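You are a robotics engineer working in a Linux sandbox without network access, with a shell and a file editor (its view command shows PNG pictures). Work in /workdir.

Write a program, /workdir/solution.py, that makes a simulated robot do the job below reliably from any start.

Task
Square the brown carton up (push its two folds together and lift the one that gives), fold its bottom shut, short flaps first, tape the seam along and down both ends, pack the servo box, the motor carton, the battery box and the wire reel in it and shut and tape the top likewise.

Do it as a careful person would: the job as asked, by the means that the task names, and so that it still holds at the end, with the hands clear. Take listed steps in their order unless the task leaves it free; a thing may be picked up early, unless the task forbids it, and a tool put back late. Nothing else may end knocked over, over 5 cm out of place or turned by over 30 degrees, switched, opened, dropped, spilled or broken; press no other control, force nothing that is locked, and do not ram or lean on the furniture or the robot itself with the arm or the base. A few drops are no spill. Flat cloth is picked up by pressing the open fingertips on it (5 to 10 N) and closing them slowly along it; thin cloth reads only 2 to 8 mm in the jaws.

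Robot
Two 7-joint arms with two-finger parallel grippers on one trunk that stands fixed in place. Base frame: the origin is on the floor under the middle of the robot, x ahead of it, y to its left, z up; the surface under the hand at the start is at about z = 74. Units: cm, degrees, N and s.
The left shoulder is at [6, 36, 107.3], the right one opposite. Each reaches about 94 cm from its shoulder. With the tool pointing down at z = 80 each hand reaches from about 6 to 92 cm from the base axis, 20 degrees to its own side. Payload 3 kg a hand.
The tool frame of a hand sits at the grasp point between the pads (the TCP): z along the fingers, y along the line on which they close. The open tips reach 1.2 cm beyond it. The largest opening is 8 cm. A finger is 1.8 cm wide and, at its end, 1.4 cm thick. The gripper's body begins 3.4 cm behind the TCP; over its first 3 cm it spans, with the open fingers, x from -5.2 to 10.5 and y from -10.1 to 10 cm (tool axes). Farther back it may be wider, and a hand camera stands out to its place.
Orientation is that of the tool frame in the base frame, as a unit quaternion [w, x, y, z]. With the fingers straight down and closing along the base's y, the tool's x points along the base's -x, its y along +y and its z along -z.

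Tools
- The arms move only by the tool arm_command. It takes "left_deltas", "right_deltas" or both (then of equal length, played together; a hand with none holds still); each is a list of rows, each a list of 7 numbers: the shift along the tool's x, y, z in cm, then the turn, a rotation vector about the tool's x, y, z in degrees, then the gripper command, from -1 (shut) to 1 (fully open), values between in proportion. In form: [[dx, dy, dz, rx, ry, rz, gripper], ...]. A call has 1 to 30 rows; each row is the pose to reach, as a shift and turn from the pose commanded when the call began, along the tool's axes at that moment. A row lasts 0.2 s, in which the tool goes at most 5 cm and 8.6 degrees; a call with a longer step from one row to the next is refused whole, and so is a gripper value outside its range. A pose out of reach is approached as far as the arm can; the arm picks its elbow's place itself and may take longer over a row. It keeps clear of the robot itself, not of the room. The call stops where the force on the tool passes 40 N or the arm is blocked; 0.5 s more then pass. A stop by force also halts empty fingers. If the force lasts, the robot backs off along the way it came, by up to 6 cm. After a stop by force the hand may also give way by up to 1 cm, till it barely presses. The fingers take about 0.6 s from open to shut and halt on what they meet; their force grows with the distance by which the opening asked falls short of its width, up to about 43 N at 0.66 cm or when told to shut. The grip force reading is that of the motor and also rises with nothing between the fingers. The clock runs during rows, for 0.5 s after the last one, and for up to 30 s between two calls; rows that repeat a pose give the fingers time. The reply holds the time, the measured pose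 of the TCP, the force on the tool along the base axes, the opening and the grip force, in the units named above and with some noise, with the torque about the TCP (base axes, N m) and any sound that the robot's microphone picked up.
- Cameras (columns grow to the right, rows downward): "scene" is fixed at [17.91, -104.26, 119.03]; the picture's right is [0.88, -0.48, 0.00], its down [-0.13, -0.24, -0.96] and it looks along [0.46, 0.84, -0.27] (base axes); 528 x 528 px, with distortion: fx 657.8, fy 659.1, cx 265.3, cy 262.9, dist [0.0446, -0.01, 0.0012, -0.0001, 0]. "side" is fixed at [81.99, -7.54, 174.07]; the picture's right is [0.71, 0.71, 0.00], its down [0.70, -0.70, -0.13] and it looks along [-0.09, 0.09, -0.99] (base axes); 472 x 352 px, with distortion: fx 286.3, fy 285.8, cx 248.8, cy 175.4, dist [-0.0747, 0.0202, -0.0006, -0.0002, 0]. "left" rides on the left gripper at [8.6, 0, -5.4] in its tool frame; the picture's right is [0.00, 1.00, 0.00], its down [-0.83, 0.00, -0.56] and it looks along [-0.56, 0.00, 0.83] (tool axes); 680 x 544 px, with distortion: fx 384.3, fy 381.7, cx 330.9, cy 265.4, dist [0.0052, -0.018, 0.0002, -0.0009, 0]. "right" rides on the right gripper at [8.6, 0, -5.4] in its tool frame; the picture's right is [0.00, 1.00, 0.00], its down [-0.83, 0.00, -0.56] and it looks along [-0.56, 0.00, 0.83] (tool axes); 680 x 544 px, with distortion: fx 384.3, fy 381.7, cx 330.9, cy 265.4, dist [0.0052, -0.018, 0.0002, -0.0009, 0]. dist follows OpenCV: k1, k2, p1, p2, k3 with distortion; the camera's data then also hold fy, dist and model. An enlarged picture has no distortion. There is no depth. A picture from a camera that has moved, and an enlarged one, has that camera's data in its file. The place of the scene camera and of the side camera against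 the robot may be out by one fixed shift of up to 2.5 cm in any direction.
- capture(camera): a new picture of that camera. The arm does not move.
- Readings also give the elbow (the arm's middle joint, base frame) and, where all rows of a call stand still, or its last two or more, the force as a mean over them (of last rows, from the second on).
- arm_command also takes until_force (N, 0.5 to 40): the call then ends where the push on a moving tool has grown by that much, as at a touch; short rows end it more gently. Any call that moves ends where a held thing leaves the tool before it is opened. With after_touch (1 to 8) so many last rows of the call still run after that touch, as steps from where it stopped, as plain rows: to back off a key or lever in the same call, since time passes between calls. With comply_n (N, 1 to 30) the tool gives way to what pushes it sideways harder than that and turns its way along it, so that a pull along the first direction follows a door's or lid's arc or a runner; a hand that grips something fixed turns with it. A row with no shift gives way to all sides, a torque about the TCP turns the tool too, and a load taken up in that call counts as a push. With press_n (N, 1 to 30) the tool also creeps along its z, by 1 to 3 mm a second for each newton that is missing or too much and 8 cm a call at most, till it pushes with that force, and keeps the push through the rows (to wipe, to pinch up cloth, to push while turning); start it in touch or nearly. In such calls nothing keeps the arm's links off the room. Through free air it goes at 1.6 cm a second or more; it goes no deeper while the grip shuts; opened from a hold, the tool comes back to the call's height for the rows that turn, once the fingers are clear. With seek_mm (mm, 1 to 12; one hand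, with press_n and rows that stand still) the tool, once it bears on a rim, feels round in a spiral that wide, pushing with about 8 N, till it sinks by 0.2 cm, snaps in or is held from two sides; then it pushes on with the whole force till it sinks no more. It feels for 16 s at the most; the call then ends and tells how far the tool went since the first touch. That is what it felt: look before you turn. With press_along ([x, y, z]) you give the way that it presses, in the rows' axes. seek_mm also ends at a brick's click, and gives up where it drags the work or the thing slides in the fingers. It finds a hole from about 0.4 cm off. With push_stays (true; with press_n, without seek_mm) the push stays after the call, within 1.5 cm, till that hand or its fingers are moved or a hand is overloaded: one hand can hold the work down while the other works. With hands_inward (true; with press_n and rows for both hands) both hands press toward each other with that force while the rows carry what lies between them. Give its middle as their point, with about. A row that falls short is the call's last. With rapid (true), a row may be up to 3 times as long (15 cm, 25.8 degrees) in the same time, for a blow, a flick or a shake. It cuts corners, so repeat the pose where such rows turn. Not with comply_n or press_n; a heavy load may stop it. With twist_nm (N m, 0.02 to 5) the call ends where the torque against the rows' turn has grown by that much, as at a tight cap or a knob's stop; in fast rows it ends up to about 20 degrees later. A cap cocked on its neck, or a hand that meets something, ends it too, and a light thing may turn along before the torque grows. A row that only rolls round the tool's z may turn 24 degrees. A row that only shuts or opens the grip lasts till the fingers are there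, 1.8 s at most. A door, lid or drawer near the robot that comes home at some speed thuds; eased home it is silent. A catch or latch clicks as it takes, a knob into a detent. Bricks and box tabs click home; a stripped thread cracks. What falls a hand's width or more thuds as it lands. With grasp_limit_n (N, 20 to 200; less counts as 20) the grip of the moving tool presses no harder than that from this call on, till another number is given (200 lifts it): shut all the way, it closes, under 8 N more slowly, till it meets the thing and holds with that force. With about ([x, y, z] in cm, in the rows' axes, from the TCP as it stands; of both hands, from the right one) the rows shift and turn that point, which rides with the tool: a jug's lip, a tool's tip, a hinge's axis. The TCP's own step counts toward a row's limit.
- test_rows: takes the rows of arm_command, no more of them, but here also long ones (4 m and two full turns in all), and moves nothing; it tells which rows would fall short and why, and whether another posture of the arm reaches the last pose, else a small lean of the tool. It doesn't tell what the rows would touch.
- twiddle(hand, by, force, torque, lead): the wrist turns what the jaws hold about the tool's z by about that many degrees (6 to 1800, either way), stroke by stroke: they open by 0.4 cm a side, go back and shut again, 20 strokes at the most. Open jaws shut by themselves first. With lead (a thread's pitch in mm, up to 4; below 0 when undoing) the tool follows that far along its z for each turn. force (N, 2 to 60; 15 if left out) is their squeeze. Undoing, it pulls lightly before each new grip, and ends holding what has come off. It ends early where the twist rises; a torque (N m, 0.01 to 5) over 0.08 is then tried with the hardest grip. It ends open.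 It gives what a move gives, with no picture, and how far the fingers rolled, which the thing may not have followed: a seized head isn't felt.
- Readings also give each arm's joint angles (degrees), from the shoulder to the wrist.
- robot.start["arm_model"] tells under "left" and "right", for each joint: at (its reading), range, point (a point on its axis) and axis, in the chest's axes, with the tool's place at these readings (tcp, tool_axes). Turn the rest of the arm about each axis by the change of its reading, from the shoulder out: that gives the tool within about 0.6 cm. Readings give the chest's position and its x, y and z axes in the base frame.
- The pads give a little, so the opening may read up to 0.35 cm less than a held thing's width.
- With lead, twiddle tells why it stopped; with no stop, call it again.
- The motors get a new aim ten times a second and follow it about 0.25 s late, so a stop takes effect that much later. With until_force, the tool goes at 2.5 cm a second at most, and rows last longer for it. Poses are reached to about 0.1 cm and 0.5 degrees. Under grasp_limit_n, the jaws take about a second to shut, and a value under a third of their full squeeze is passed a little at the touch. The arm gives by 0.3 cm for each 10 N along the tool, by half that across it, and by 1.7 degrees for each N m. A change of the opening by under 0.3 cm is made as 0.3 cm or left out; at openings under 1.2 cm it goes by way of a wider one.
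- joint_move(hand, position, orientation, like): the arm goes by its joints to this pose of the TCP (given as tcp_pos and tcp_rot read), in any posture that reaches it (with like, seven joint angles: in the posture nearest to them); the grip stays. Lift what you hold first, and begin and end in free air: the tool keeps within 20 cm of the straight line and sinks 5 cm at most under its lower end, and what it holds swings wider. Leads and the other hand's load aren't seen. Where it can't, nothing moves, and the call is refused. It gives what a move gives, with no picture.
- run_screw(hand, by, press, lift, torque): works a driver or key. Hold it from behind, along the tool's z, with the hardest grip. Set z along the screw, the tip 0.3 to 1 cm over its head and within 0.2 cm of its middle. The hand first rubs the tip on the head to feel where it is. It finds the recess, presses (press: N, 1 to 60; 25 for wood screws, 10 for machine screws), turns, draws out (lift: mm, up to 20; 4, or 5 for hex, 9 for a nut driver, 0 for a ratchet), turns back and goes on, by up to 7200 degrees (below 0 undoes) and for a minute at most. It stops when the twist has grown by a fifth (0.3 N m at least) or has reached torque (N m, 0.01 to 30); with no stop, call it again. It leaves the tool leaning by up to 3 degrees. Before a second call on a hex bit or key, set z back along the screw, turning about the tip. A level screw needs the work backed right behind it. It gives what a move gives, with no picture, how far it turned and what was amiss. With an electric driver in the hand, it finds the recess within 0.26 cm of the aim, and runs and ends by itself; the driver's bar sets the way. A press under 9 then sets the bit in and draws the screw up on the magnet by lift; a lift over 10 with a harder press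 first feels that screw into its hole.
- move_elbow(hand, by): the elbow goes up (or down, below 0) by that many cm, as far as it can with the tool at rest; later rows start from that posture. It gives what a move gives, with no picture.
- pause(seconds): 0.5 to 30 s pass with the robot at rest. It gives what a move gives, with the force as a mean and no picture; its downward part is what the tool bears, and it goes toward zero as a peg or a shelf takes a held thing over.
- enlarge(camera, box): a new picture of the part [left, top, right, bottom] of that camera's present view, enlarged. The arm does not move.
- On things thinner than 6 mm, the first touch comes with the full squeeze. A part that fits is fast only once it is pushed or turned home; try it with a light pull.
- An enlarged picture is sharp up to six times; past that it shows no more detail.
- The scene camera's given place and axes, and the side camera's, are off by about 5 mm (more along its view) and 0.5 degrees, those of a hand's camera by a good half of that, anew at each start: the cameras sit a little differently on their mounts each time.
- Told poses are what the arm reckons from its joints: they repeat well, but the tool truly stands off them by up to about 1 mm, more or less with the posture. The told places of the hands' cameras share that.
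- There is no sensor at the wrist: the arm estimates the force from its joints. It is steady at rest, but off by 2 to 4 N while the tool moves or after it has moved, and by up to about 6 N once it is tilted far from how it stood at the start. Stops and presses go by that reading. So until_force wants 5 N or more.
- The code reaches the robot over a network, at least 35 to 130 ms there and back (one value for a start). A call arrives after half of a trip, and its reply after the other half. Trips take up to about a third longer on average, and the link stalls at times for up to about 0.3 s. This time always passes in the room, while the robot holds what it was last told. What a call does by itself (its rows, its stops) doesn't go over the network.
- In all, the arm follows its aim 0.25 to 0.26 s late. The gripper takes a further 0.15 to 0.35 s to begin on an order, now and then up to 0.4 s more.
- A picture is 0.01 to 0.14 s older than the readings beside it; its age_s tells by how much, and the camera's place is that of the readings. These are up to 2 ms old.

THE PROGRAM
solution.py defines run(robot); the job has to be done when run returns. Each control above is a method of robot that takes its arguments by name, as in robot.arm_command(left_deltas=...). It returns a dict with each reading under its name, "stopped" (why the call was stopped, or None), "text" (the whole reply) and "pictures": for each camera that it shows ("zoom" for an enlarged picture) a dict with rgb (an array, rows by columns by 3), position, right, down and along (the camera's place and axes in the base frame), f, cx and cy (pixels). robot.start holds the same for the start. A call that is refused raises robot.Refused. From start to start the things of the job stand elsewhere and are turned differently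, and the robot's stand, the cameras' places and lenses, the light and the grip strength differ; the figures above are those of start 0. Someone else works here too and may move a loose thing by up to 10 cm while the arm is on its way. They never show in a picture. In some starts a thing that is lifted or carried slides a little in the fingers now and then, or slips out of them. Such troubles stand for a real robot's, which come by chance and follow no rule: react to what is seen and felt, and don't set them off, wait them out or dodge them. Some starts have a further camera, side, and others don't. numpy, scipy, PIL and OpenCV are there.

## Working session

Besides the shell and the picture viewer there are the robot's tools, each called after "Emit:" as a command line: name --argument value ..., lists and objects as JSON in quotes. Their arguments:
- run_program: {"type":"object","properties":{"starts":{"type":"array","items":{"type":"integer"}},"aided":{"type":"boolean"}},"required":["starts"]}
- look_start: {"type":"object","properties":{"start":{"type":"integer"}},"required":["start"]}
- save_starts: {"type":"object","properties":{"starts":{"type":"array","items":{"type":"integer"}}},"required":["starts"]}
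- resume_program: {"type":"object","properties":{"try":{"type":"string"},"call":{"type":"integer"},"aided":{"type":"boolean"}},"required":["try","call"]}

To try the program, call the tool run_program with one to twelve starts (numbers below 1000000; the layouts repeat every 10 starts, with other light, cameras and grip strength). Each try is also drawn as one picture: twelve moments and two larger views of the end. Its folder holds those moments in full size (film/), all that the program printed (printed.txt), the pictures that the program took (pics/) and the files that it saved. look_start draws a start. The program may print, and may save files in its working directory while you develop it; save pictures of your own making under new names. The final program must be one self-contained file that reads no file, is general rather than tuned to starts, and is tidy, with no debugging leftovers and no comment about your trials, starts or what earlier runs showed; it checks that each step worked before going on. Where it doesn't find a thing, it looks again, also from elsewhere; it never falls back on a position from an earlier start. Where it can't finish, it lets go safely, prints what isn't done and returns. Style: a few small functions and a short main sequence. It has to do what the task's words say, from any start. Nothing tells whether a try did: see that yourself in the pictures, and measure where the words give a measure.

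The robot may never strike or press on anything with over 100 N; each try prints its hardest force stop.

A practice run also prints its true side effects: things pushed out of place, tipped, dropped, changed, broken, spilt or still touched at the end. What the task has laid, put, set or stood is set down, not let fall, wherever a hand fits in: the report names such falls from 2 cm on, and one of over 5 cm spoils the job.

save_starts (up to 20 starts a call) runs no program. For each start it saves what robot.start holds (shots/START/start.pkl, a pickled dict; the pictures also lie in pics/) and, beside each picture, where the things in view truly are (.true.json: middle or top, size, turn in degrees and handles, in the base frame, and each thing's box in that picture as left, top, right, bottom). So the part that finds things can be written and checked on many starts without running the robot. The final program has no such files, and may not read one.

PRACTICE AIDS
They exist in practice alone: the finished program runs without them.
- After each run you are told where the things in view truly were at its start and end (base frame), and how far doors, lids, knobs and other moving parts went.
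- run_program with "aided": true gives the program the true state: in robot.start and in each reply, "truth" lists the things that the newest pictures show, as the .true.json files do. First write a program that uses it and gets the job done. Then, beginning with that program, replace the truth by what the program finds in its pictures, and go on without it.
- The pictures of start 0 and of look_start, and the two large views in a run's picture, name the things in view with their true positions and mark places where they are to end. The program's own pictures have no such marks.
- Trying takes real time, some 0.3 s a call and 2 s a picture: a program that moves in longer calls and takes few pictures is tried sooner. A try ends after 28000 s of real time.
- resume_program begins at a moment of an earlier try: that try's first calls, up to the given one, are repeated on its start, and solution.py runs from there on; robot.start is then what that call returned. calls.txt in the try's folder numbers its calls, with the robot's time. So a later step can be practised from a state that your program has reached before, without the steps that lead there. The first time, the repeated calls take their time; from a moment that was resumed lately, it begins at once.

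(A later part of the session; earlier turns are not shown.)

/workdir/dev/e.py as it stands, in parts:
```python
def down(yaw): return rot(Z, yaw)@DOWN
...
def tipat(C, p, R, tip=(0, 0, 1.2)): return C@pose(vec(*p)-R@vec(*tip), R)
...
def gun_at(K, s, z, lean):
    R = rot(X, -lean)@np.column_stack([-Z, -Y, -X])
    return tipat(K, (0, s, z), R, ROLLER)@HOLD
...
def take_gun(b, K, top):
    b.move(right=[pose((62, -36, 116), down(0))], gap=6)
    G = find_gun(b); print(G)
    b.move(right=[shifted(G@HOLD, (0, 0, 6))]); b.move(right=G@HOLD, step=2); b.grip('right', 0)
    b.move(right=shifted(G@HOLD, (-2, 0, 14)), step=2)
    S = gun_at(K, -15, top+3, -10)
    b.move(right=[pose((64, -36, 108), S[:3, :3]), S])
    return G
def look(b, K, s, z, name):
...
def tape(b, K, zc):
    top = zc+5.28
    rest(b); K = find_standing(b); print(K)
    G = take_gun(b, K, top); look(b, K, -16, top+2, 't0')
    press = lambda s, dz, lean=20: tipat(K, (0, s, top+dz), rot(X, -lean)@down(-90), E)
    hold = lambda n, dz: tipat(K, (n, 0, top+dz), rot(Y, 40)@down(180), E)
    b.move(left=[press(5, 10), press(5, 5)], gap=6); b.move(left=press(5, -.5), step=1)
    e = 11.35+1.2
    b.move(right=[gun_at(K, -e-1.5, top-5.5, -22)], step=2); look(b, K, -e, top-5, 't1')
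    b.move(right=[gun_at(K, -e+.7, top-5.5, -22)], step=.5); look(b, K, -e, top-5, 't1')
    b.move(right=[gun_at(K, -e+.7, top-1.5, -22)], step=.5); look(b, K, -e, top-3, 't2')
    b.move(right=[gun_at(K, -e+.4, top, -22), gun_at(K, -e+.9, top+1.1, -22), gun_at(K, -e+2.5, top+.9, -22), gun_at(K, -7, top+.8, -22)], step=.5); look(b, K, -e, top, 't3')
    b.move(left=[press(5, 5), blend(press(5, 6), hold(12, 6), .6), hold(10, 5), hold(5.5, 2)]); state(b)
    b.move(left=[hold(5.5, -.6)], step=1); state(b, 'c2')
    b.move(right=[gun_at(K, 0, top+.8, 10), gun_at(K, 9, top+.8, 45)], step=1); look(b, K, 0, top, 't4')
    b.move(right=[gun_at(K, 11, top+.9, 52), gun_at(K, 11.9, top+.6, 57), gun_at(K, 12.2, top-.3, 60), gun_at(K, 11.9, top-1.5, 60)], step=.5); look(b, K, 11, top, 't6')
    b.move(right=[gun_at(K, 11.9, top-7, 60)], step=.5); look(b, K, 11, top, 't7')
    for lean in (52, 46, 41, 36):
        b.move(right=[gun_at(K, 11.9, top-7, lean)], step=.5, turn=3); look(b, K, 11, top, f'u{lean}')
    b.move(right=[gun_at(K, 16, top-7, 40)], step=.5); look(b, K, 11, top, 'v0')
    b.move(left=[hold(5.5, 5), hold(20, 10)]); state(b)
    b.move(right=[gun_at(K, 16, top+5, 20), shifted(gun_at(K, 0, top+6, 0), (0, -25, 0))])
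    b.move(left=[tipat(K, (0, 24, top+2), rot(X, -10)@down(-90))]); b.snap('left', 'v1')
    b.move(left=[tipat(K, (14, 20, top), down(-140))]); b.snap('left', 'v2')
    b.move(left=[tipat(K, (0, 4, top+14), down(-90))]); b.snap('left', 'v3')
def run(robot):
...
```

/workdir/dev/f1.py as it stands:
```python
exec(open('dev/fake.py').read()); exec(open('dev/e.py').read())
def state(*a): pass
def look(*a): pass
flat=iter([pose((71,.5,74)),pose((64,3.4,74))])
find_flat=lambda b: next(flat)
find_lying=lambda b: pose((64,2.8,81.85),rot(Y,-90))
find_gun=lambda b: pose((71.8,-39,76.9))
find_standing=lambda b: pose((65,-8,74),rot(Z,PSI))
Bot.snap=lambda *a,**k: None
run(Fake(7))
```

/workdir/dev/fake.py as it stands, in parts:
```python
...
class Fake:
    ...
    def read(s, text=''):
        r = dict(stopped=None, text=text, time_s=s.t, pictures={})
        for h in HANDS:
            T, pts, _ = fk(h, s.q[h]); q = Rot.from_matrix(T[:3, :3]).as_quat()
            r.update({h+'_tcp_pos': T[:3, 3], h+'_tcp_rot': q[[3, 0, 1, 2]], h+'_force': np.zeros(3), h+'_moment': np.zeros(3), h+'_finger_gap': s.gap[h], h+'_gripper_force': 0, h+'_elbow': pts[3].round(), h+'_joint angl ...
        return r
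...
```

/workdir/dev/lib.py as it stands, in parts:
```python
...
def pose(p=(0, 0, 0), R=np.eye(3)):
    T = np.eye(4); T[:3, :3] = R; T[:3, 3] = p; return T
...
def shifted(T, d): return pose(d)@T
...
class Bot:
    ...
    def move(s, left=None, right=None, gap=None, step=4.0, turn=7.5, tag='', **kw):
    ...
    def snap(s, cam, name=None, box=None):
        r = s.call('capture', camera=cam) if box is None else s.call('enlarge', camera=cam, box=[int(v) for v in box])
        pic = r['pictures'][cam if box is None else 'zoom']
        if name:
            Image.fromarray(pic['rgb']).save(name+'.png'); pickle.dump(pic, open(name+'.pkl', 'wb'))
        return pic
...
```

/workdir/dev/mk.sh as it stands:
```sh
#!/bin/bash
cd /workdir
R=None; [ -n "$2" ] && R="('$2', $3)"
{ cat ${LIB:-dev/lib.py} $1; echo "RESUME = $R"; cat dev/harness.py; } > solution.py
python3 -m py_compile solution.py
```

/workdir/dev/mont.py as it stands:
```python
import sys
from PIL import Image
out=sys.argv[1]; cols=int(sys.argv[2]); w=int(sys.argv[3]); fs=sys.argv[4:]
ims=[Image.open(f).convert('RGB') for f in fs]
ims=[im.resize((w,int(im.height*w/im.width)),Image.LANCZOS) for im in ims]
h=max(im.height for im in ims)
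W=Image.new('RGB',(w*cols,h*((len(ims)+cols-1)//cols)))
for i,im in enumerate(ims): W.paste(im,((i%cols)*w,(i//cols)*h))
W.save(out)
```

```bash
cd /workdir; cut -c1-200 runs/024_start7/printed.txt | tail -n +22 | head -90; ls runs/024_start7
```

```text
#23  L[54 28 108] F[0 -2 1] g4.0 R[54 -28 108] F[2 -1 0] g4.0
#24  R[47.7 0 89.1] F[4 -1 4] g4.0
#25  R[53.7 0 89.1] F[4 -1 3] g4.0
#26  R[53.7 0 89.1] F[4 -1 4] g0.3
    bbf=0 btf=0 bw=105 fbf=0 ftf=0 lbf=0 ltf=0 lw=75 rbf=0 rtf=0 rw=75 body [64.1, 3.7, 74.2] yaw -90.0 tilt 0 [8.09, 35.62, 139.89] [27.21, -24.9, 129.5]
#28  R[72.7 -8 100.1] F[0 -1 0] g0.3
#29  R[62.4 -15.2 98.9] F[1 0 -2] g0.3
#30  R[62.4 -15.2 97.1] F[0 -1 2] g0.3
#31  R[62.4 -15.1 97] F[2 -1 1] g4.0
#32  R[62.4 -15.2 106] F[0 1 0] g4.0
    bbf=0 btf=-0 bw=97 fbf=0 ftf=0 lbf=0 ltf=0 lw=83 rbf=0 rtf=0 rw=83 body [69.3, -1.4, 86.6] yaw 160.0 tilt 90 [8.09, 35.62, 139.89] [19.5, -33.9, 137.01]
#34  L[54 28 108] F[0 -1 0] g4.0 R[54 -28 108] F[-1 -1 -1] g4.0
rest right [8.9, -10.8, 0.6, 129.5, 0.0, 61.1, -35.6] 78.9
[[0.35 -0.94 0 65.8]
 [0.94 0.35 0 -8.28]
 [0 0 1 74]
 [0 0 0 1]]
#37  L[51.5 -3 96.8] F[0 -1 1] g2.0 R[80.1 -13.6 96.9] F[1 -1 2] g2.0
#38  L[53.7 -3.7 88.8] F[1 0 5] g8.0 off 0.3,0 R[78 -12.7 88.6] F[-4 2 2] g8.0
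    bbf=0 btf=-0 bw=91 fbf=0 ftf=0 lbf=144 ltf=0 lw=89 rbf=149 rtf=0 rw=89 body [68.8, -1.2, 86.6] yaw 160.0 tilt 90 [22.9, 24.81, 132.9] [35.79, -27.99, 118.0]
#41  L[53.8 -3.8 102.2] F[-1 0 0] g8.0 R[77.8 -12.8 102.2] F[-1 0 1] g8.0
    bbf=0 btf=-0 bw=90 fbf=0 ftf=0 lbf=86 ltf=0 lw=90 rbf=89 rtf=0 rw=90 body [68.7, -1.1, 86.6] yaw 160.0 tilt 90 [18.0, 27.7, 136.51] [34.79, -27.99, 120.39]
#43  L[69.3 1.2 97.7] F[-1 -1 1] g5.0 R[62.2 -17.8 97.6] F[0 1 2] g5.0
#44  L[67 -5.3 93.4] F[1 -2 7] g5.0 off 0.5,0 R[64.8 -11.2 93.3] F[1 0 8] g5.0 off 0.4,0
    bbf=90 btf=0 bw=90 fbf=90 ftf=0 lbf=90 ltf=0 lw=90 rbf=90 rtf=0 rw=90 body [68.7, -1.1, 86.6] yaw 160.0 tilt 90 [31.38, 26.9, 125.73] [24.21, -32.2, 134.11]
#47  L[71.2 6.1 104.7] F[0 0 -1] g5.0 R[60.4 -22.6 104.7] F[1 1 0] g5.0
    bbf=53 btf=1 bw=90 fbf=53 ftf=1 lbf=87 ltf=0 lw=90 rbf=89 rtf=0 rw=90 body [68.7, -1.1, 86.6] yaw 160.0 tilt 90 [28.82, 29.29, 129.72] [14.21, -34.39, 138.91]
#49  L[54 28 108] F[-1 -1 -1] g5.0 R[54 -28 108] F[0 0 0] g5.0
[[0.34 -0.94 0 66.03]
 [0.94 0.34 0 -8.28]
 [0 0 1 74]
 [0 0 0 1]]
#51  R[61.9 -36 116] F[0 1 1] g6.0
[[1 -0.01 0 71.75]
 [0.01 1 0 -38.98]
 [0 0 1 76.9]
 [0 0 0 1]]
#53  R[68.1 -40.8 82.9] F[0 -1 1] g6.0
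#54  R[68.1 -40.8 76.8] F[1 0 1] g6.0
#55  R[68.1 -40.8 76.9] F[-1 0 1] g2.2
#56  R[66.1 -40.8 90.9] F[1 0 -5] g2.2
#57  R[86 -15.7 111.8] F[5 2 -2] g2.2
    bbf=53 btf=1 bw=90 fbf=52 ftf=1 lbf=87 ltf=0 lw=90 rbf=89 rtf=0 rw=90 body [68.7, 0.3, 86.6] yaw 165.0 tilt 90 [8.08, 35.31, 139.9] [33.59, -37.11, 124.81]
      M [0.12 0.27 0.73] F [3.48 -4.26 -2.3] [-6.9, 43.5, 15.6, 73.0, 91.9, 63.5, 71.6]
      gun lean -10 roller [-0.16 -14.83 20.66]
#61  L[61.8 -6.7 98.3] F[-1 -1 1] g6.0
#62  L[61.8 -6.7 93.4] F[0 2 11] g5.9 off 0.6,0
#63  R[88.2 -16.4 101.5] F[3 3 0] g2.2
    bbf=90 btf=1 bw=90 fbf=90 ftf=1 lbf=90 ltf=0 lw=90 rbf=90 rtf=0 rw=90 body [68.7, 0.3, 86.6] yaw 165.0 tilt 90 [24.89, 24.19, 131.11] [36.89, -37.31, 117.9]
      M [0.12 0.49 0.53] F [3.57 -1.89 -0.1] [-6.4, 56.9, 15.2, 63.9, 90.7, 64.5, 79.4]
      gun lean -23 roller [-0.02 -13.73 12.18]
#67  R[86.4 -15.9 101.7] F[12 2 0] g2.2 off 0.4,2
    bbf=90 btf=1 bw=90 fbf=90 ftf=1 lbf=90 ltf=0 lw=90 rbf=90 rtf=0 rw=90 body [68.6, 0.2, 86.6] yaw 165.0 tilt 90 [24.9, 24.2, 131.2] [35.91, -37.61, 120.29]
      M [-1.18 0.38 0.61] F [6.07 -10.45 0.3] [-7.6, 52.5, 16.4, 71.4, 92.5, 64.1, 73.6]
      gun lean -19 roller [-0.19 -12.87 11.63]
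#71  R[86.4 -15.9 105.6] F[10 1 -2] g2.2 off 0.3,2
    bbf=90 btf=1 bw=90 fbf=90 ftf=1 lbf=90 ltf=0 lw=90 rbf=90 rtf=0 rw=90 body [68.6, 0.2, 86.6] yaw 165.0 tilt 90 [24.9, 24.2, 131.2] [35.11, -37.61, 122.0]
      M [-1.1 0.35 0.5] F [4.46 -9.55 -1.8] [-7.8, 49.0, 16.7, 72.1, 91.8, 63.5, 76.7]
      gun lean -19 roller [-0.23 -12.7 15.59]
#75  R[82.2 -14.4 109.7] F[22 -3 29] g2.5 off 1.9,4
    bbf=90 btf=1 bw=93 fbf=90 ftf=1 lbf=90 ltf=0 lw=87 rbf=90 rtf=0 rw=87 body [68.5, 0.2, 86.6] yaw 165.0 tilt 90 [24.9, 24.2, 131.2] [31.69, -37.61, 127.4]
      M [-1.41 0.38 0.58] F [4.93 -22.16 28.7] [-9.6, 38.0, 19.1, 85.1, 95.4, 62.4, 72.8]
      gun lean -10 roller [-0.21 -10.99 18.71]
#79  L[68 -3 95.5] F[0 1 0] g6.0
    bbf=53 btf=1 bw=93 fbf=57 ftf=0 lbf=89 ltf=0 lw=87 rbf=89 rtf=0 rw=87 body [65.1, 1.0, 86.6] yaw 162.0 tilt 90 [35.0, 36.41, 122.29] [31.82, -37.6, 127.2]
#81  L[68 -3.1 93.4] F[-4 1 11] g6.0 off 0.6,0
    bbf=53 btf=1 bw=93 fbf=90 ftf=4 lbf=90 ltf=0 lw=87 rbf=90 rtf=0 rw=87 body [65.2, 1.5, 86.6] yaw 162.0 tilt 90 [35.51, 36.29, 121.29] [31.82, -37.6, 127.2]
#83  R[54.2 -4 108.6] F[6 -1 6] g2.2
#84  R[47.8 -1.6 107.5] F[3 3 0] g2.2
    bbf=24 btf=1 bw=93 fbf=90 ftf=3 lbf=94 ltf=0 lw=87 rbf=92 rtf=0 rw=87 body [65.1, 1.8, 86.6] yaw 159.0 tilt 90 [35.49, 36.29, 121.32] [8.61, -31.9, 139.6]
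      M [0.3 0.39 0.59] F [3.76 -2.13 0.2] [-3.2, -8.5, 30.9, 148.4, 132.0, 65.2, -13.6]
      gun lean 44 roller [-0.08 9.26 18.55]
#88  R[41.6 0.8 102.6] F[-6 4 18] g2.3 off 0.7,3
    bbf=22 btf=1 bw=93 fbf=90 ftf=4 lbf=94 ltf=0 lw=87 rbf=96 rtf=0 rw=87 body [65.2, 1.9, 86.6] yaw 160.0 tilt 90 [35.51, 36.3, 121.19] [8.62, -31.19, 139.51]
      M [-1.29 0.43 0.65] F [1.45 6.5 18.3] [-0.1, -7.3, 35.7, 155.6, 142.3, 68.0, -41.3]
      gun lean 65 roller [-0.06 11.45 18.16]
#92  R[41.6 0.6 97.4] F[-13 0 27] g2.8 off 0.9,7
    bbf=19 btf=1 bw=93 fbf=90 ftf=7 lbf=94 ltf=0 lw=87 rbf=96 rtf=0 rw=87 body [65.5, 2.3, 86.6] yaw 159.0 tilt 90 [35.5, 36.39, 121.2] [15.0, -31.42, 138.41]
      M [-3.54 0.32 -0.52] F [-4.85 12.07 27] [-0.5, 3.9, 34.6, 155.0, 143.6, 71.5, -56.3]
      gun lean 83 roller [-0.28 8.72 18.04]
#96  R[43.4 0.2 99.3] F[-7 2 26] g2.9 off 1.0,7
    bbf=16 btf=1 bw=93 fbf=90 ftf=14 lbf=94 ltf=0 lw=87 rbf=96 rtf=0 rw=87 body [66.3, 3.0, 86.4] yaw 160.0 tilt 89 [35.6, 36.38, 121.2] [13.98, -31.71, 138.71]
      M [-3.29 0.17 -0.21] F [-0.63 7.23 26.5] [-1.8, 1.9, 33.9, 153.3, 140.3, 70.6, -43.6]
      gun lean 76 roller [0.03 7.65 17.8]
#100  R[44.7 -0.3 100.5] F[-7 4 28] g2.9 off 1.1,7
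    bbf=13 btf=1 bw=93 fbf=90 ftf=18 lbf=94 ltf=0 lw=87 rbf=96 rtf=0 rw=87 body [66.8, 3.4, 86.3] yaw 160.0 tilt 89 [35.62, 36.3, 121.1] [13.8, -31.89, 138.69]
      M [-3.02 0.08 0.19] F [1.63 8.05 28.4] [-2.8, 1.2, 33.1, 151.8, 137.7, 70.3, -35.0]
      gun lean 71 roller [0.17 6.85 17.67]
#104  R[45.9 -0.7 101.6] F[-13 2 33] g2.9 off 1.3,7
    bbf=12 btf=1 bw=93 fbf=90 ftf=19 lbf=94 ltf=2 lw=87 rbf=95 rtf=0 rw=87 body [67.1, 3.4, 86.2] yaw 160.0 tilt 89 [35.62, 36.3, 121.1] [13.41, -32.02, 138.89]
c2.pkl
c2.png
calls.txt
film
film.png
gun.pkl
gun.png
log.pkl
long.pkl
long.png
pics
printed.txt
short.pkl
short.png
solution.py
stood.pkl
stood.png
t0.pkl
t0.png
t1.pkl
t1.png
t2.pkl
t2.png
t3.pkl
t3.png
t4.pkl
t4.png
t6.pkl
t6.png
t7.pkl
t7.png
u36.pkl
u36.png
u41.pkl
u41.png
u46.pkl
u46.png
u52.pkl
u52.png
v0.pkl
v0.png
v1.pkl
v1.png
v2.pkl
v2.png
v3.pkl
v3.png
```

View /workdir/runs/024_start7/film.png

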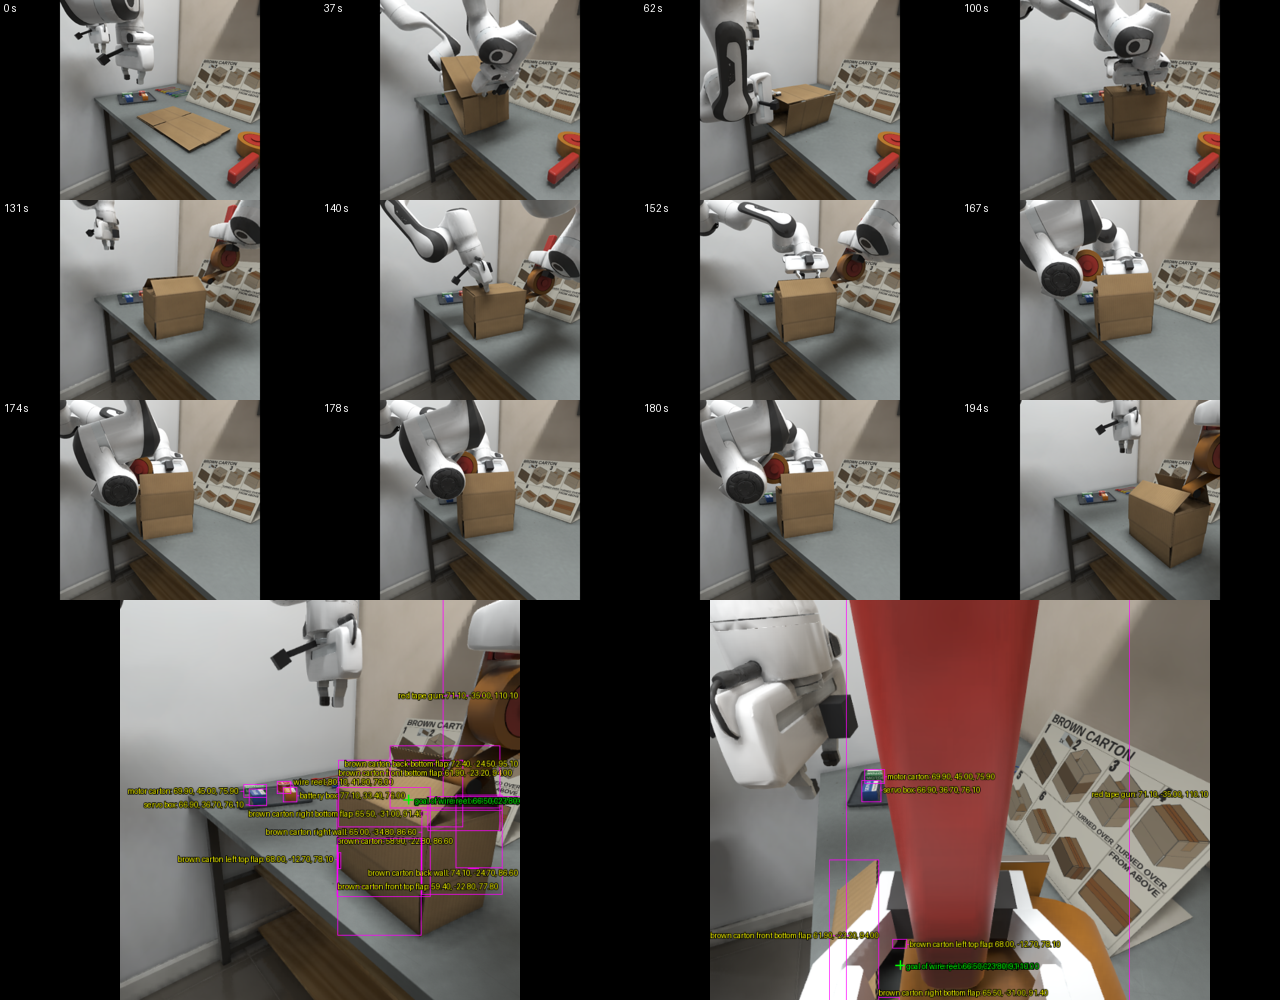

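```bash
cd /workdir; python3 - <<'EOF'
s=open('/workdir/dev/e.py').read()
s=s.replace('''    S = gun_at(K, -15, top+3, -10)
    b.move(right=[pose((64, -36, 108), S[:3, :3]), S])''','''    S = gun_at(K, -16, top+3, -10)
    b.move(right=[pose((66, -38, 108), S[:3, :3]), shifted(S, K[:3, :3]@(-15, 0, 0)), S])''')
s=s.replace("    b.move(right=[gun_at(K, -e-1.5, top-5.5, -22)], step=2); look(b, K, -e, top-5, 't1')\n","    b.move(right=[gun_at(K, -e-1.5, top-5.5, -22)], step=2); look(b, K, -e, top-5, 't1'); b.snap('right', 'r1'); b.snap('left', 'l1')\n")
open('/workdir/dev/e.py','w').write(s)
EOF
python3 dev/f1.py | cut -c1-200 | grep -E 'LIMIT|MISS|STRAI'; dev/mk.sh dev/e.py 024_start7 56
```

```text
#1  L[71 4.4 85.1] F[0 0 0] g4.0 R[71 -20.3 85.2] F[0 0 0] g4.0 lq[22 46 5 83 -4 51 118] e[32 25 123] LIMIT[22 46 5 83 -4 51 118] rq[24 37 -11 99 10 45 98] e[30 -27 128] 
#2  L[71 4.4 77.1] F[0 0 0] g4.0 R[71 -20.3 77.2] F[0 0 0] g4.0 lq[22 54 4 81 -5 45 119] e[34 24 119] LIMIT[22 54 4 81 -5 45 119] rq[22 46 -10 97 11 38 97] e[33 -26 123] 
#3  L[71 4.4 75.7] F[0 0 0] g4.0 R[71 -20.3 76] F[0 0 0] g4.0 lq[23 56 4 80 -5 44 119] e[34 24 118] LIMIT[23 56 4 80 -5 44 119] rq[22 48 -9 97 12 37 97] e[33 -26 123] 
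#4  L[64 7.4 75.7] F[0 0 0] g4.0 R[64 -17.3 76] F[0 0 0] g4.0 lq[23 44 3 103 -4 33 119] e[32 25 124] LIMIT[22 51 4 90 -5 40 119] rq[27 40 -9 112 12 29 100] e[30 -25 126] 
#5  L[64 7.4 79.1] F[0 0 0] g4.0 R[64 -17.3 79.2] F[0 0 0] g4.0 lq[23 40 4 104 -4 36 119] e[30 25 126] LIMIT[23 40 4 104 -4 36 119] rq[28 36 -10 113 11 32 100] e[29 -25 128] 
```

Emit:
resume_program --try "024_start7" --call 56 --aided true

```text
start 7: the program ran to its end; ended at 198 s after 70 calls; force stops 0; side effects: sp gun is still touched; picture: runs/025_start7/film.png
truly, at the start (base frame, cm): brown carton middle [71.0, 0.5, 74.2], turned -90.0 degrees; servo box middle [66.9, 36.7, 76.1], turned 76.0 degrees; brown carton inside top [66.5, 0.5, 81.8], turned -90.0 degrees; motor carton middle [69.9, 45.0, 75.9], turned 158.0 degrees; battery box middle [77.1, 33.4, 76.0], turned 67.0 degrees; wire reel middle [80.1, 41.9, 76.0], turned 72.0 degrees; brown carton back bottom flap middle [62.1, -14.5, 75.1], turned to 0.0 degrees (shut 90.0, open 0.0); brown carton front bottom flap middle [62.1, 0.5, 74.2], turned to 0.0 degrees (shut 90.0, open 0.0); brown carton left bottom flap middle [62.5, 4.0, 74.8], turned to 0.0 degrees (shut 90.0, open 0.0); brown carton right bottom flap middle [62.5, -18.0, 74.4], turned to -0.0 degrees (shut 90.0, open 0.0); brown carton back wall middle [71.0, -14.5, 75.1], turned to 178.0 degrees (shut 90.0, open 0.0); brown carton left wall middle [71.0, 4.0, 74.8], turned to 2.0 degrees (shut 90.0, open 0.0); brown carton right wall middle [71.0, -18.1, 74.4], turned to 2.0 degrees (shut 90.0, open 0.0); spares tray middle [73.5, 39.2, 74.6], turned 72.0 degrees; brown carton back top flap middle [79.9, -14.5, 75.1], turned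 to 0.0 degrees (shut 90.0, open 0.0); brown carton front top flap middle [79.9, 0.5, 74.2], turned to 0.0 degrees (shut 90.0, open 0.0)
truly, at the end (base frame, cm): brown carton middle [68.6, -0.9, 86.6], turned 160.0 degrees; servo box middle [66.9, 36.7, 76.1], turned 76.0 degrees; brown carton inside top [66.0, -8.1, 91.1], turned 160.0 degrees; motor carton middle [69.9, 45.0, 75.9], turned 158.0 degrees; battery box middle [77.1, 33.4, 76.0], turned 67.0 degrees; wire reel middle [80.1, 41.9, 76.0], turned 72.0 degrees; red tape gun middle [70.6, -34.9, 111.3], turned 76.0 degrees; brown carton right bottom flap middle [59.0, -5.6, 91.2], turned to 91.7 degrees (shut 90.0, open 0.0); brown carton back bottom flap middle [64.6, -11.8, 91.7], turned to 90.5 degrees (shut 90.0, open 0.0); brown carton front bottom flap middle [67.3, -4.5, 91.7], turned to 90.3 degrees (shut 90.0, open 0.0); brown carton left bottom flap middle [72.9, -10.7, 91.2], turned to 91.4 degrees (shut 90.0, open 0.0); brown carton right wall middle [55.5, -4.3, 86.6], turned to 89.8 degrees (shut 90.0, open 0.0); brown carton back wall middle [63.3, -15.3, 86.6], turned to 90.2 degrees (shut 90.0, open 0.0); brown carton left wall middle [76.5, -12.0, 86.6], turned to 89.8 degrees (shut 90.0, open 0.0); brown carton right top flap middle [55.5, -4.3, 78.2], turned to -0.0 degrees (shut 90.0, open 0.0); brown carton back top flap middle [63.3, -15.3, 77.8], turned to 0.0 degrees (shut 90.0, open 0.0)
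truly, parts that move: brown carton back bottom flap turns from 90 (shut) to 0 (open) degrees: 0 at the start, -2.2 to 90.5 on the way, 90.5 at the end; brown carton front bottom flap turns from 90 (shut) to 0 (open) degrees: 0 at the start, 0 to 90.3 on the way, 90.3 at the end; brown carton left bottom flap turns from 90 (shut) to 0 (open) degrees: 0 at the start, 0 to 144.2 on the way, 91.4 at the end; brown carton right bottom flap turns from 90 (shut) to 0 (open) degrees: -0 at the start, -0 to 149.6 on the way, 91.7 at the end; brown carton back wall turns from 90 (shut) to 0 (open) degrees: 178 at the start, 45 to 178 on the way, 90.2 at the end; brown carton left wall turns from 90 (shut) to 0 (open) degrees: 2 at the start, 2 to 135 on the way, 89.8 at the end; brown carton right wall turns from 90 (shut) to 0 (open) degrees: 2 at the start, 2 to 135 on the way, 89.8 at the end; brown carton back top flap turns from 90 (shut) to 0 (open) degrees: 0 at the start, -0.2 to 0.9 on the way, 0 at the end
oller [0.06 10.1 18.98]
#94  R[41.9 0.7 97] F[2 2 17] g3.1 off 0.5,5 heard: rip
    bbf=90 btf=1 bw=90 fbf=90 ftf=1 lbf=90 ltf=0 lw=90 rbf=90 rtf=0 rw=90 body [68.6, -1.0, 86.6] yaw 160.0 tilt 90 [35.51, 36.29, 121.29] [15.9, -31.58, 138.1]
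      M [-2.64 0.63 0.68] F [3.11 -1.52 16.9] [-2.0, 5.5, 34.9, 153.7, 140.2, 71.2, -53.9]
      gun lean 88 roller [0.09 7.54 18.96]
#98  R[43.6 0.1 98.9] F[2 2 18] g3.2 off 0.6,6 heard: rip
    bbf=90 btf=1 bw=90 fbf=90 ftf=1 lbf=90 ltf=0 lw=90 rbf=90 rtf=0 rw=90 body [68.6, -1.0, 86.6] yaw 160.0 tilt 90 [35.51, 36.29, 121.29] [14.51, -31.8, 138.5]
      M [-3.09 0.46 0.6] F [2.8 -1.53 18.2] [-3.0, 2.8, 34.6, 152.5, 138.6, 69.7, -42.8]
      gun lean 81 roller [0.15 6.4 18.78]
#102  R[45 -0.4 100.2] F[1 3 22] g3.2 off 0.7,6 heard: rip
    bbf=90 btf=1 bw=90 fbf=90 ftf=1 lbf=90 ltf=0 lw=90 rbf=90 rtf=0 rw=90 body [68.6, -1.0, 86.6] yaw 160.0 tilt 90 [35.51, 36.29, 121.29] [14.0, -31.91, 138.68]
      M [-3.26 0.74 0.3] F [3.28 0.35 22.5] [-3.8, 1.6, 34.0, 151.1, 136.6, 68.8, -34.4]
      gun lean 77 roller [0.32 5.24 18.96]
#106  R[46.2 -0.8 101.2] F[1 3 22] g3.3 off 0.8,7
    bbf=90 btf=1 bw=90 fbf=90 ftf=1 lbf=90 ltf=0 lw=90 rbf=91 rtf=0 rw=90 body [68.6, -1.0, 86.6] yaw 160.0 tilt 90 [35.51, 36.29, 121.29] [13.81, -32.0, 138.8]
      M [-3.4 0.68 0.35] F [3.04 -0.16 22.4] [-4.4, 1.0, 33.4, 149.9, 135.1, 68.1, -28.0]
      gun lean 74 roller [0.3 4.29 19]
#110  R[47.5 -1.3 102.1] F[1 3 27] g3.4 off 1.0,8 heard: rip
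    bbf=90 btf=1 bw=90 fbf=90 ftf=2 lbf=91 ltf=0 lw=90 rbf=91 rtf=0 rw=90 body [68.6, -0.9, 86.6] yaw 160.0 tilt 90 [35.51, 36.29, 121.29] [13.7, -32.19, 138.78]
      M [-3.76 0.93 0.31] F [2.96 0.34 27] [-5.0, 0.6, 32.7, 148.5, 133.6, 67.5, -21.9]
      gun lean 71 roller [0.28 3.47 18.85]
#114  R[42.8 0.4 101.2] F[4 0 20] g3.4 off 0.6,6 heard: rip, rip
    bbf=90 btf=1 bw=90 fbf=90 ftf=1 lbf=91 ltf=0 lw=90 rbf=92 rtf=0 rw=90 body [68.6, -1.0, 86.6] yaw 160.0 tilt 90 [35.51, 36.29, 121.29] [11.11, -31.42, 139.2]
      M [-3.39 0.61 0.41] F [1.74 -4.16 20.4] [-2.0, -3.2, 35.5, 154.2, 140.8, 68.7, -27.2]
      gun lean 74 roller [0.26 7.89 19]
#118  L[72.9 10.5 103.4] F[-1 0 -2] g6.0
    bbf=90 btf=1 bw=90 fbf=90 ftf=2 lbf=91 ltf=0 lw=90 rbf=92 rtf=0 rw=90 body [68.6, -0.9, 86.6] yaw 160.0 tilt 90 [33.3, 41.19, 124.38] [11.11, -31.42, 139.2]
#120  R[69 -34.4 115.6] F[4 2 -1] g2.2 heard: rip, snap
#121  L[43.4 0 95.1] F[0 0 1] g6.0
#123  L[52 11.7 93.1] F[0 -2 0] g6.0
#125  L[62.3 -7 107.2] F[-1 -1 0] g6.0
```

```bash
cd /workdir; cut -c1-200 runs/025_start7/printed.txt | grep -v bbf | head -40; python3 dev/mont.py /tmp/m.png 3 520 runs/025_start7/{r1,l1,t1,t3,t6,v1,v2,v3}.png
```

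```text
#56  R[66.1 -40.8 90.9] F[1 0 -5] g2.2
#57  R[86.9 -15.9 111.8] F[3 2 0] g2.2
      M [0.05 0.49 0.41] F [2.77 -1.75 -0.1] [-7.1, 45.6, 16.1, 69.7, 90.5, 63.1, 73.0]
      gun lean -10 roller [0 -15.97 20.59]
#61  L[61.7 -6.7 98.4] F[0 -2 0] g6.0
#62  L[61.8 -6.7 93.4] F[-1 -1 11] g5.9 off 0.6,0
#63  R[88.2 -16.4 101.7] F[3 3 0] g2.2
      M [0.04 0.55 0.5] F [3.82 -2.01 0.3] [-6.9, 56.8, 16.2, 64.0, 90.1, 64.1, 79.2]
      gun lean -22 roller [-0.02 -13.88 12.15]
#69  R[86.4 -15.9 101.7] F[9 0 -1] g2.2 off 0.3,2
      M [-0.97 0.43 0.47] F [3.39 -8.66 -0.8] [-8.2, 52.5, 17.4, 71.6, 91.9, 63.4, 74.1]
      gun lean -21 roller [-0.17 -12.28 12.02]
#73  R[86.3 -15.9 105.7] F[8 1 -1] g2.2 off 0.3,2 heard: rip
      M [-0.87 0.53 0.36] F [4.15 -7.53 -1.4] [-8.4, 48.9, 17.8, 72.4, 91.3, 62.9, 77.1]
      gun lean -20 roller [-0.17 -12.3 15.91]
#77  R[81.7 -14.1 108.5] F[8 1 9] g2.2 off 0.6,0 heard: rip, rip
      M [0.28 0.41 0.53] F [3.25 -7.12 9.2] [-10.3, 38.3, 20.3, 86.4, 95.1, 61.8, 75.2]
      gun lean -23 roller [-0.04 -6.71 19.08]
#81  L[68 -3 95.4] F[0 0 -1] g6.0
#83  L[68 -3 93.4] F[-3 1 11] g6.0 off 0.6,0
#85  R[54.2 -4 109.2] F[4 1 14] g2.3 off 0.5,2 heard: rip, rip, rip, rip
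#86  R[48 -1.6 107.5] F[3 3 5] g2.3 heard: rip
      M [-0.47 0.35 0.66] F [3.99 -2.16 5.1] [-4.4, -8.6, 32.0, 148.3, 132.0, 65.0, -13.9]
      gun lean 47 roller [0.02 8.27 19.01]
#90  R[41.9 0.6 102.3] F[2 4 12] g2.4 off 0.3,2 heard: rip
      M [-1.52 0.55 0.69] F [4.01 -0.77 11.9] [-1.4, -6.7, 36.5, 155.3, 141.7, 68.1, -41.0]
      gun lean 69 roller [0.06 10.1 18.98]
#94  R[41.9 0.7 97] F[2 2 17] g3.1 off 0.5,5 heard: rip
      M [-2.64 0.63 0.68] F [3.11 -1.52 16.9] [-2.0, 5.5, 34.9, 153.7, 140.2, 71.2, -53.9]
      gun lean 88 roller [0.09 7.54 18.96]
#98  R[43.6 0.1 98.9] F[2 2 18] g3.2 off 0.6,6 heard: rip
      M [-3.09 0.46 0.6] F [2.8 -1.53 18.2] [-3.0, 2.8, 34.6, 152.5, 138.6, 69.7, -42.8]
      gun lean 81 roller [0.15 6.4 18.78]
#102  R[45 -0.4 100.2] F[1 3 22] g3.2 off 0.7,6 heard: rip
      M [-3.26 0.74 0.3] F [3.28 0.35 22.5] [-3.8, 1.6, 34.0, 151.1, 136.6, 68.8, -34.4]
      gun lean 77 roller [0.32 5.24 18.96]
#106  R[46.2 -0.8 101.2] F[1 3 22] g3.3 off 0.8,7
      M [-3.4 0.68 0.35] F [3.04 -0.16 22.4] [-4.4, 1.0, 33.4, 149.9, 135.1, 68.1, -28.0]
      gun lean 74 roller [0.3 4.29 19]
#110  R[47.5 -1.3 102.1] F[1 3 27] g3.4 off 1.0,8 heard: rip
```

View /tmp/m.png

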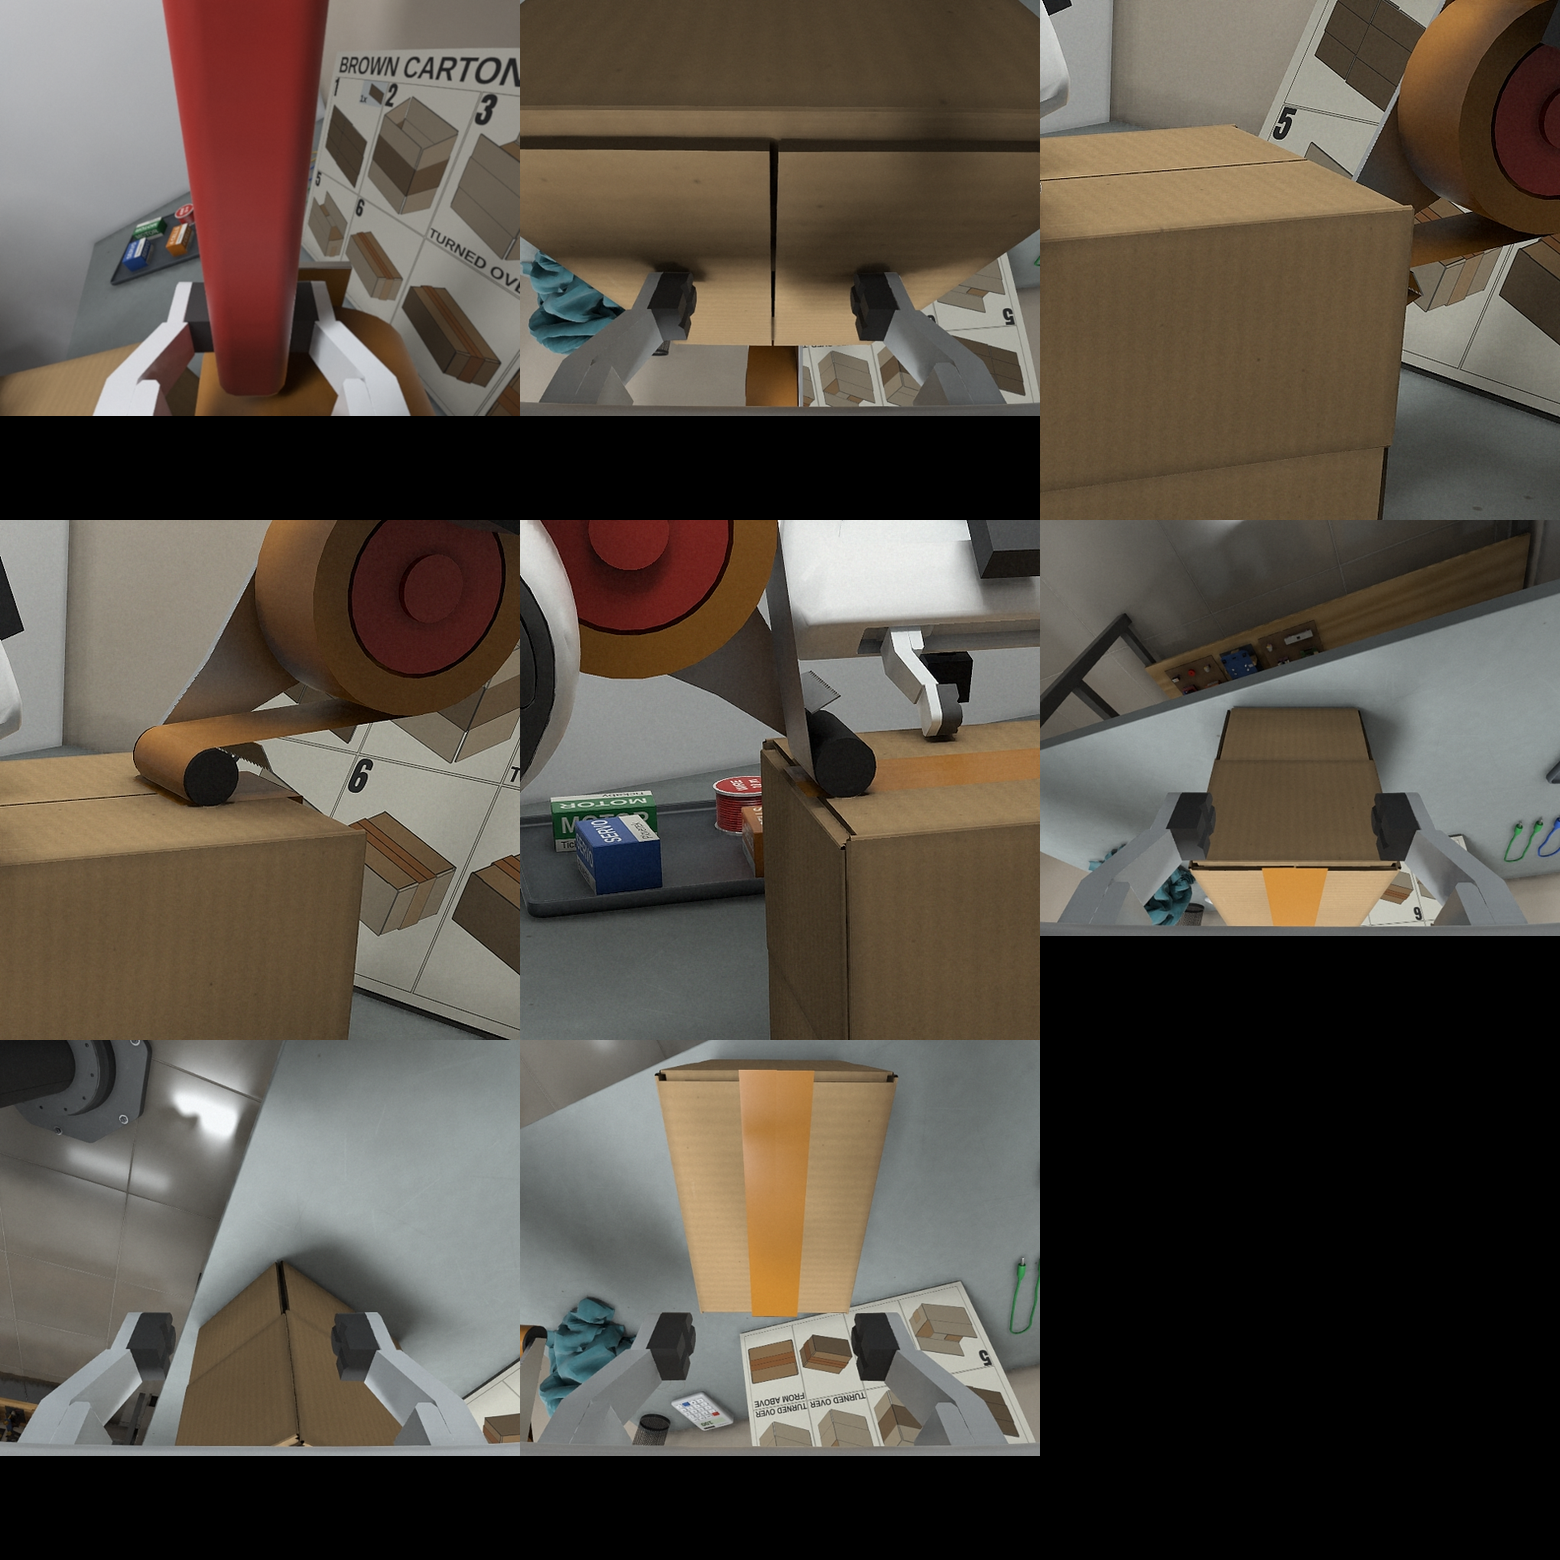

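```bash
cd /workdir; python3 - <<'EOF'
s=open('/workdir/dev/e.py').read()
i=s.index("    b.move(right=[gun_at(K, 0, top+.8, 10)"); j=s.index("    b.move(left=[hold(5.5, 5), hold(20, 10)])")
s=s[:i]+'''    b.move(right=[gun_at(K, -2, top+.8, -12), gun_at(K, 11, top+.8, -8), gun_at(K, 13.8, top+.8, 0)], step=1); look(b, K, 10, top, 't4')
    b.move(right=[gun_at(K, 13.8, top+.3, 60), gun_at(K, 13.4, top-1.6, 62)], step=1, turn=5); look(b, K, 11, top, 't5')
    b.move(right=[gun_at(K, 11.7, top-1.6, 62)], step=.5); look(b, K, 11, top, 't6')
    b.move(right=[gun_at(K, 11.7, top-7.5, 62)], step=.5); look(b, K, 11, top-3, 't7')
    for lean in (52, 46, 41, 36):
        b.move(right=[gun_at(K, 11.9, top-7.5, lean)], step=.5, turn=3); look(b, K, 11, top-3, f'u{lean}')
    b.move(right=[gun_at(K, 16, top-7, 40)], step=.5); look(b, K, 11, top, 'v0')
'''+s[j:]
s=s.replace("b.snap('left', 'v3')","p = b.snap('left', 'v3'); b.snap('left', 'board', [250, 330, 680, 544])\n    b.move(left=[tipat(K, (14, -17, top), down(-170))]); b.snap('left', 'v4')")
open('/workdir/dev/e.py','w').write(s)
EOF
python3 dev/f1.py | cut -c1-200 | tail -n +8| grep -E 'LIMIT|MISS|STRAI'; dev/mk.sh dev/e.py 025_start7 84; sed -n 26,32p runs/025_start7/calls.txt | cut -c1-150;  tail -3 runs/025_start7/calls.txt | cut -c1-150
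```

```text
LOST? lq[25 91 0 13 0 107 -75] e[34 23 98] MISS34.2 STRAIGHT
#65  L[67 7.8 74.4] F[0 0 0] g6.0 off 27.8,32 lq[25 91 0 13 0 107 -75] e[34 23 98] MISS34.2 STRAIGHT 
26 61.5 s arm_command
27 61.5 s capture
28 66.2 s arm_command
29 71.2 s arm_command
30 72.5 s arm_command
31 73.7 s arm_command
32 74.8 s arm_command
124 194.9 s capture
125 197.5 s arm_command
126 197.5 s capture
```

```bash
cd /workdir; sed -i "/b.snap('left', 'v4')/d" dev/e.py; dev/mk.sh dev/e.py 025_start7 84
```

```text
(no output)
```

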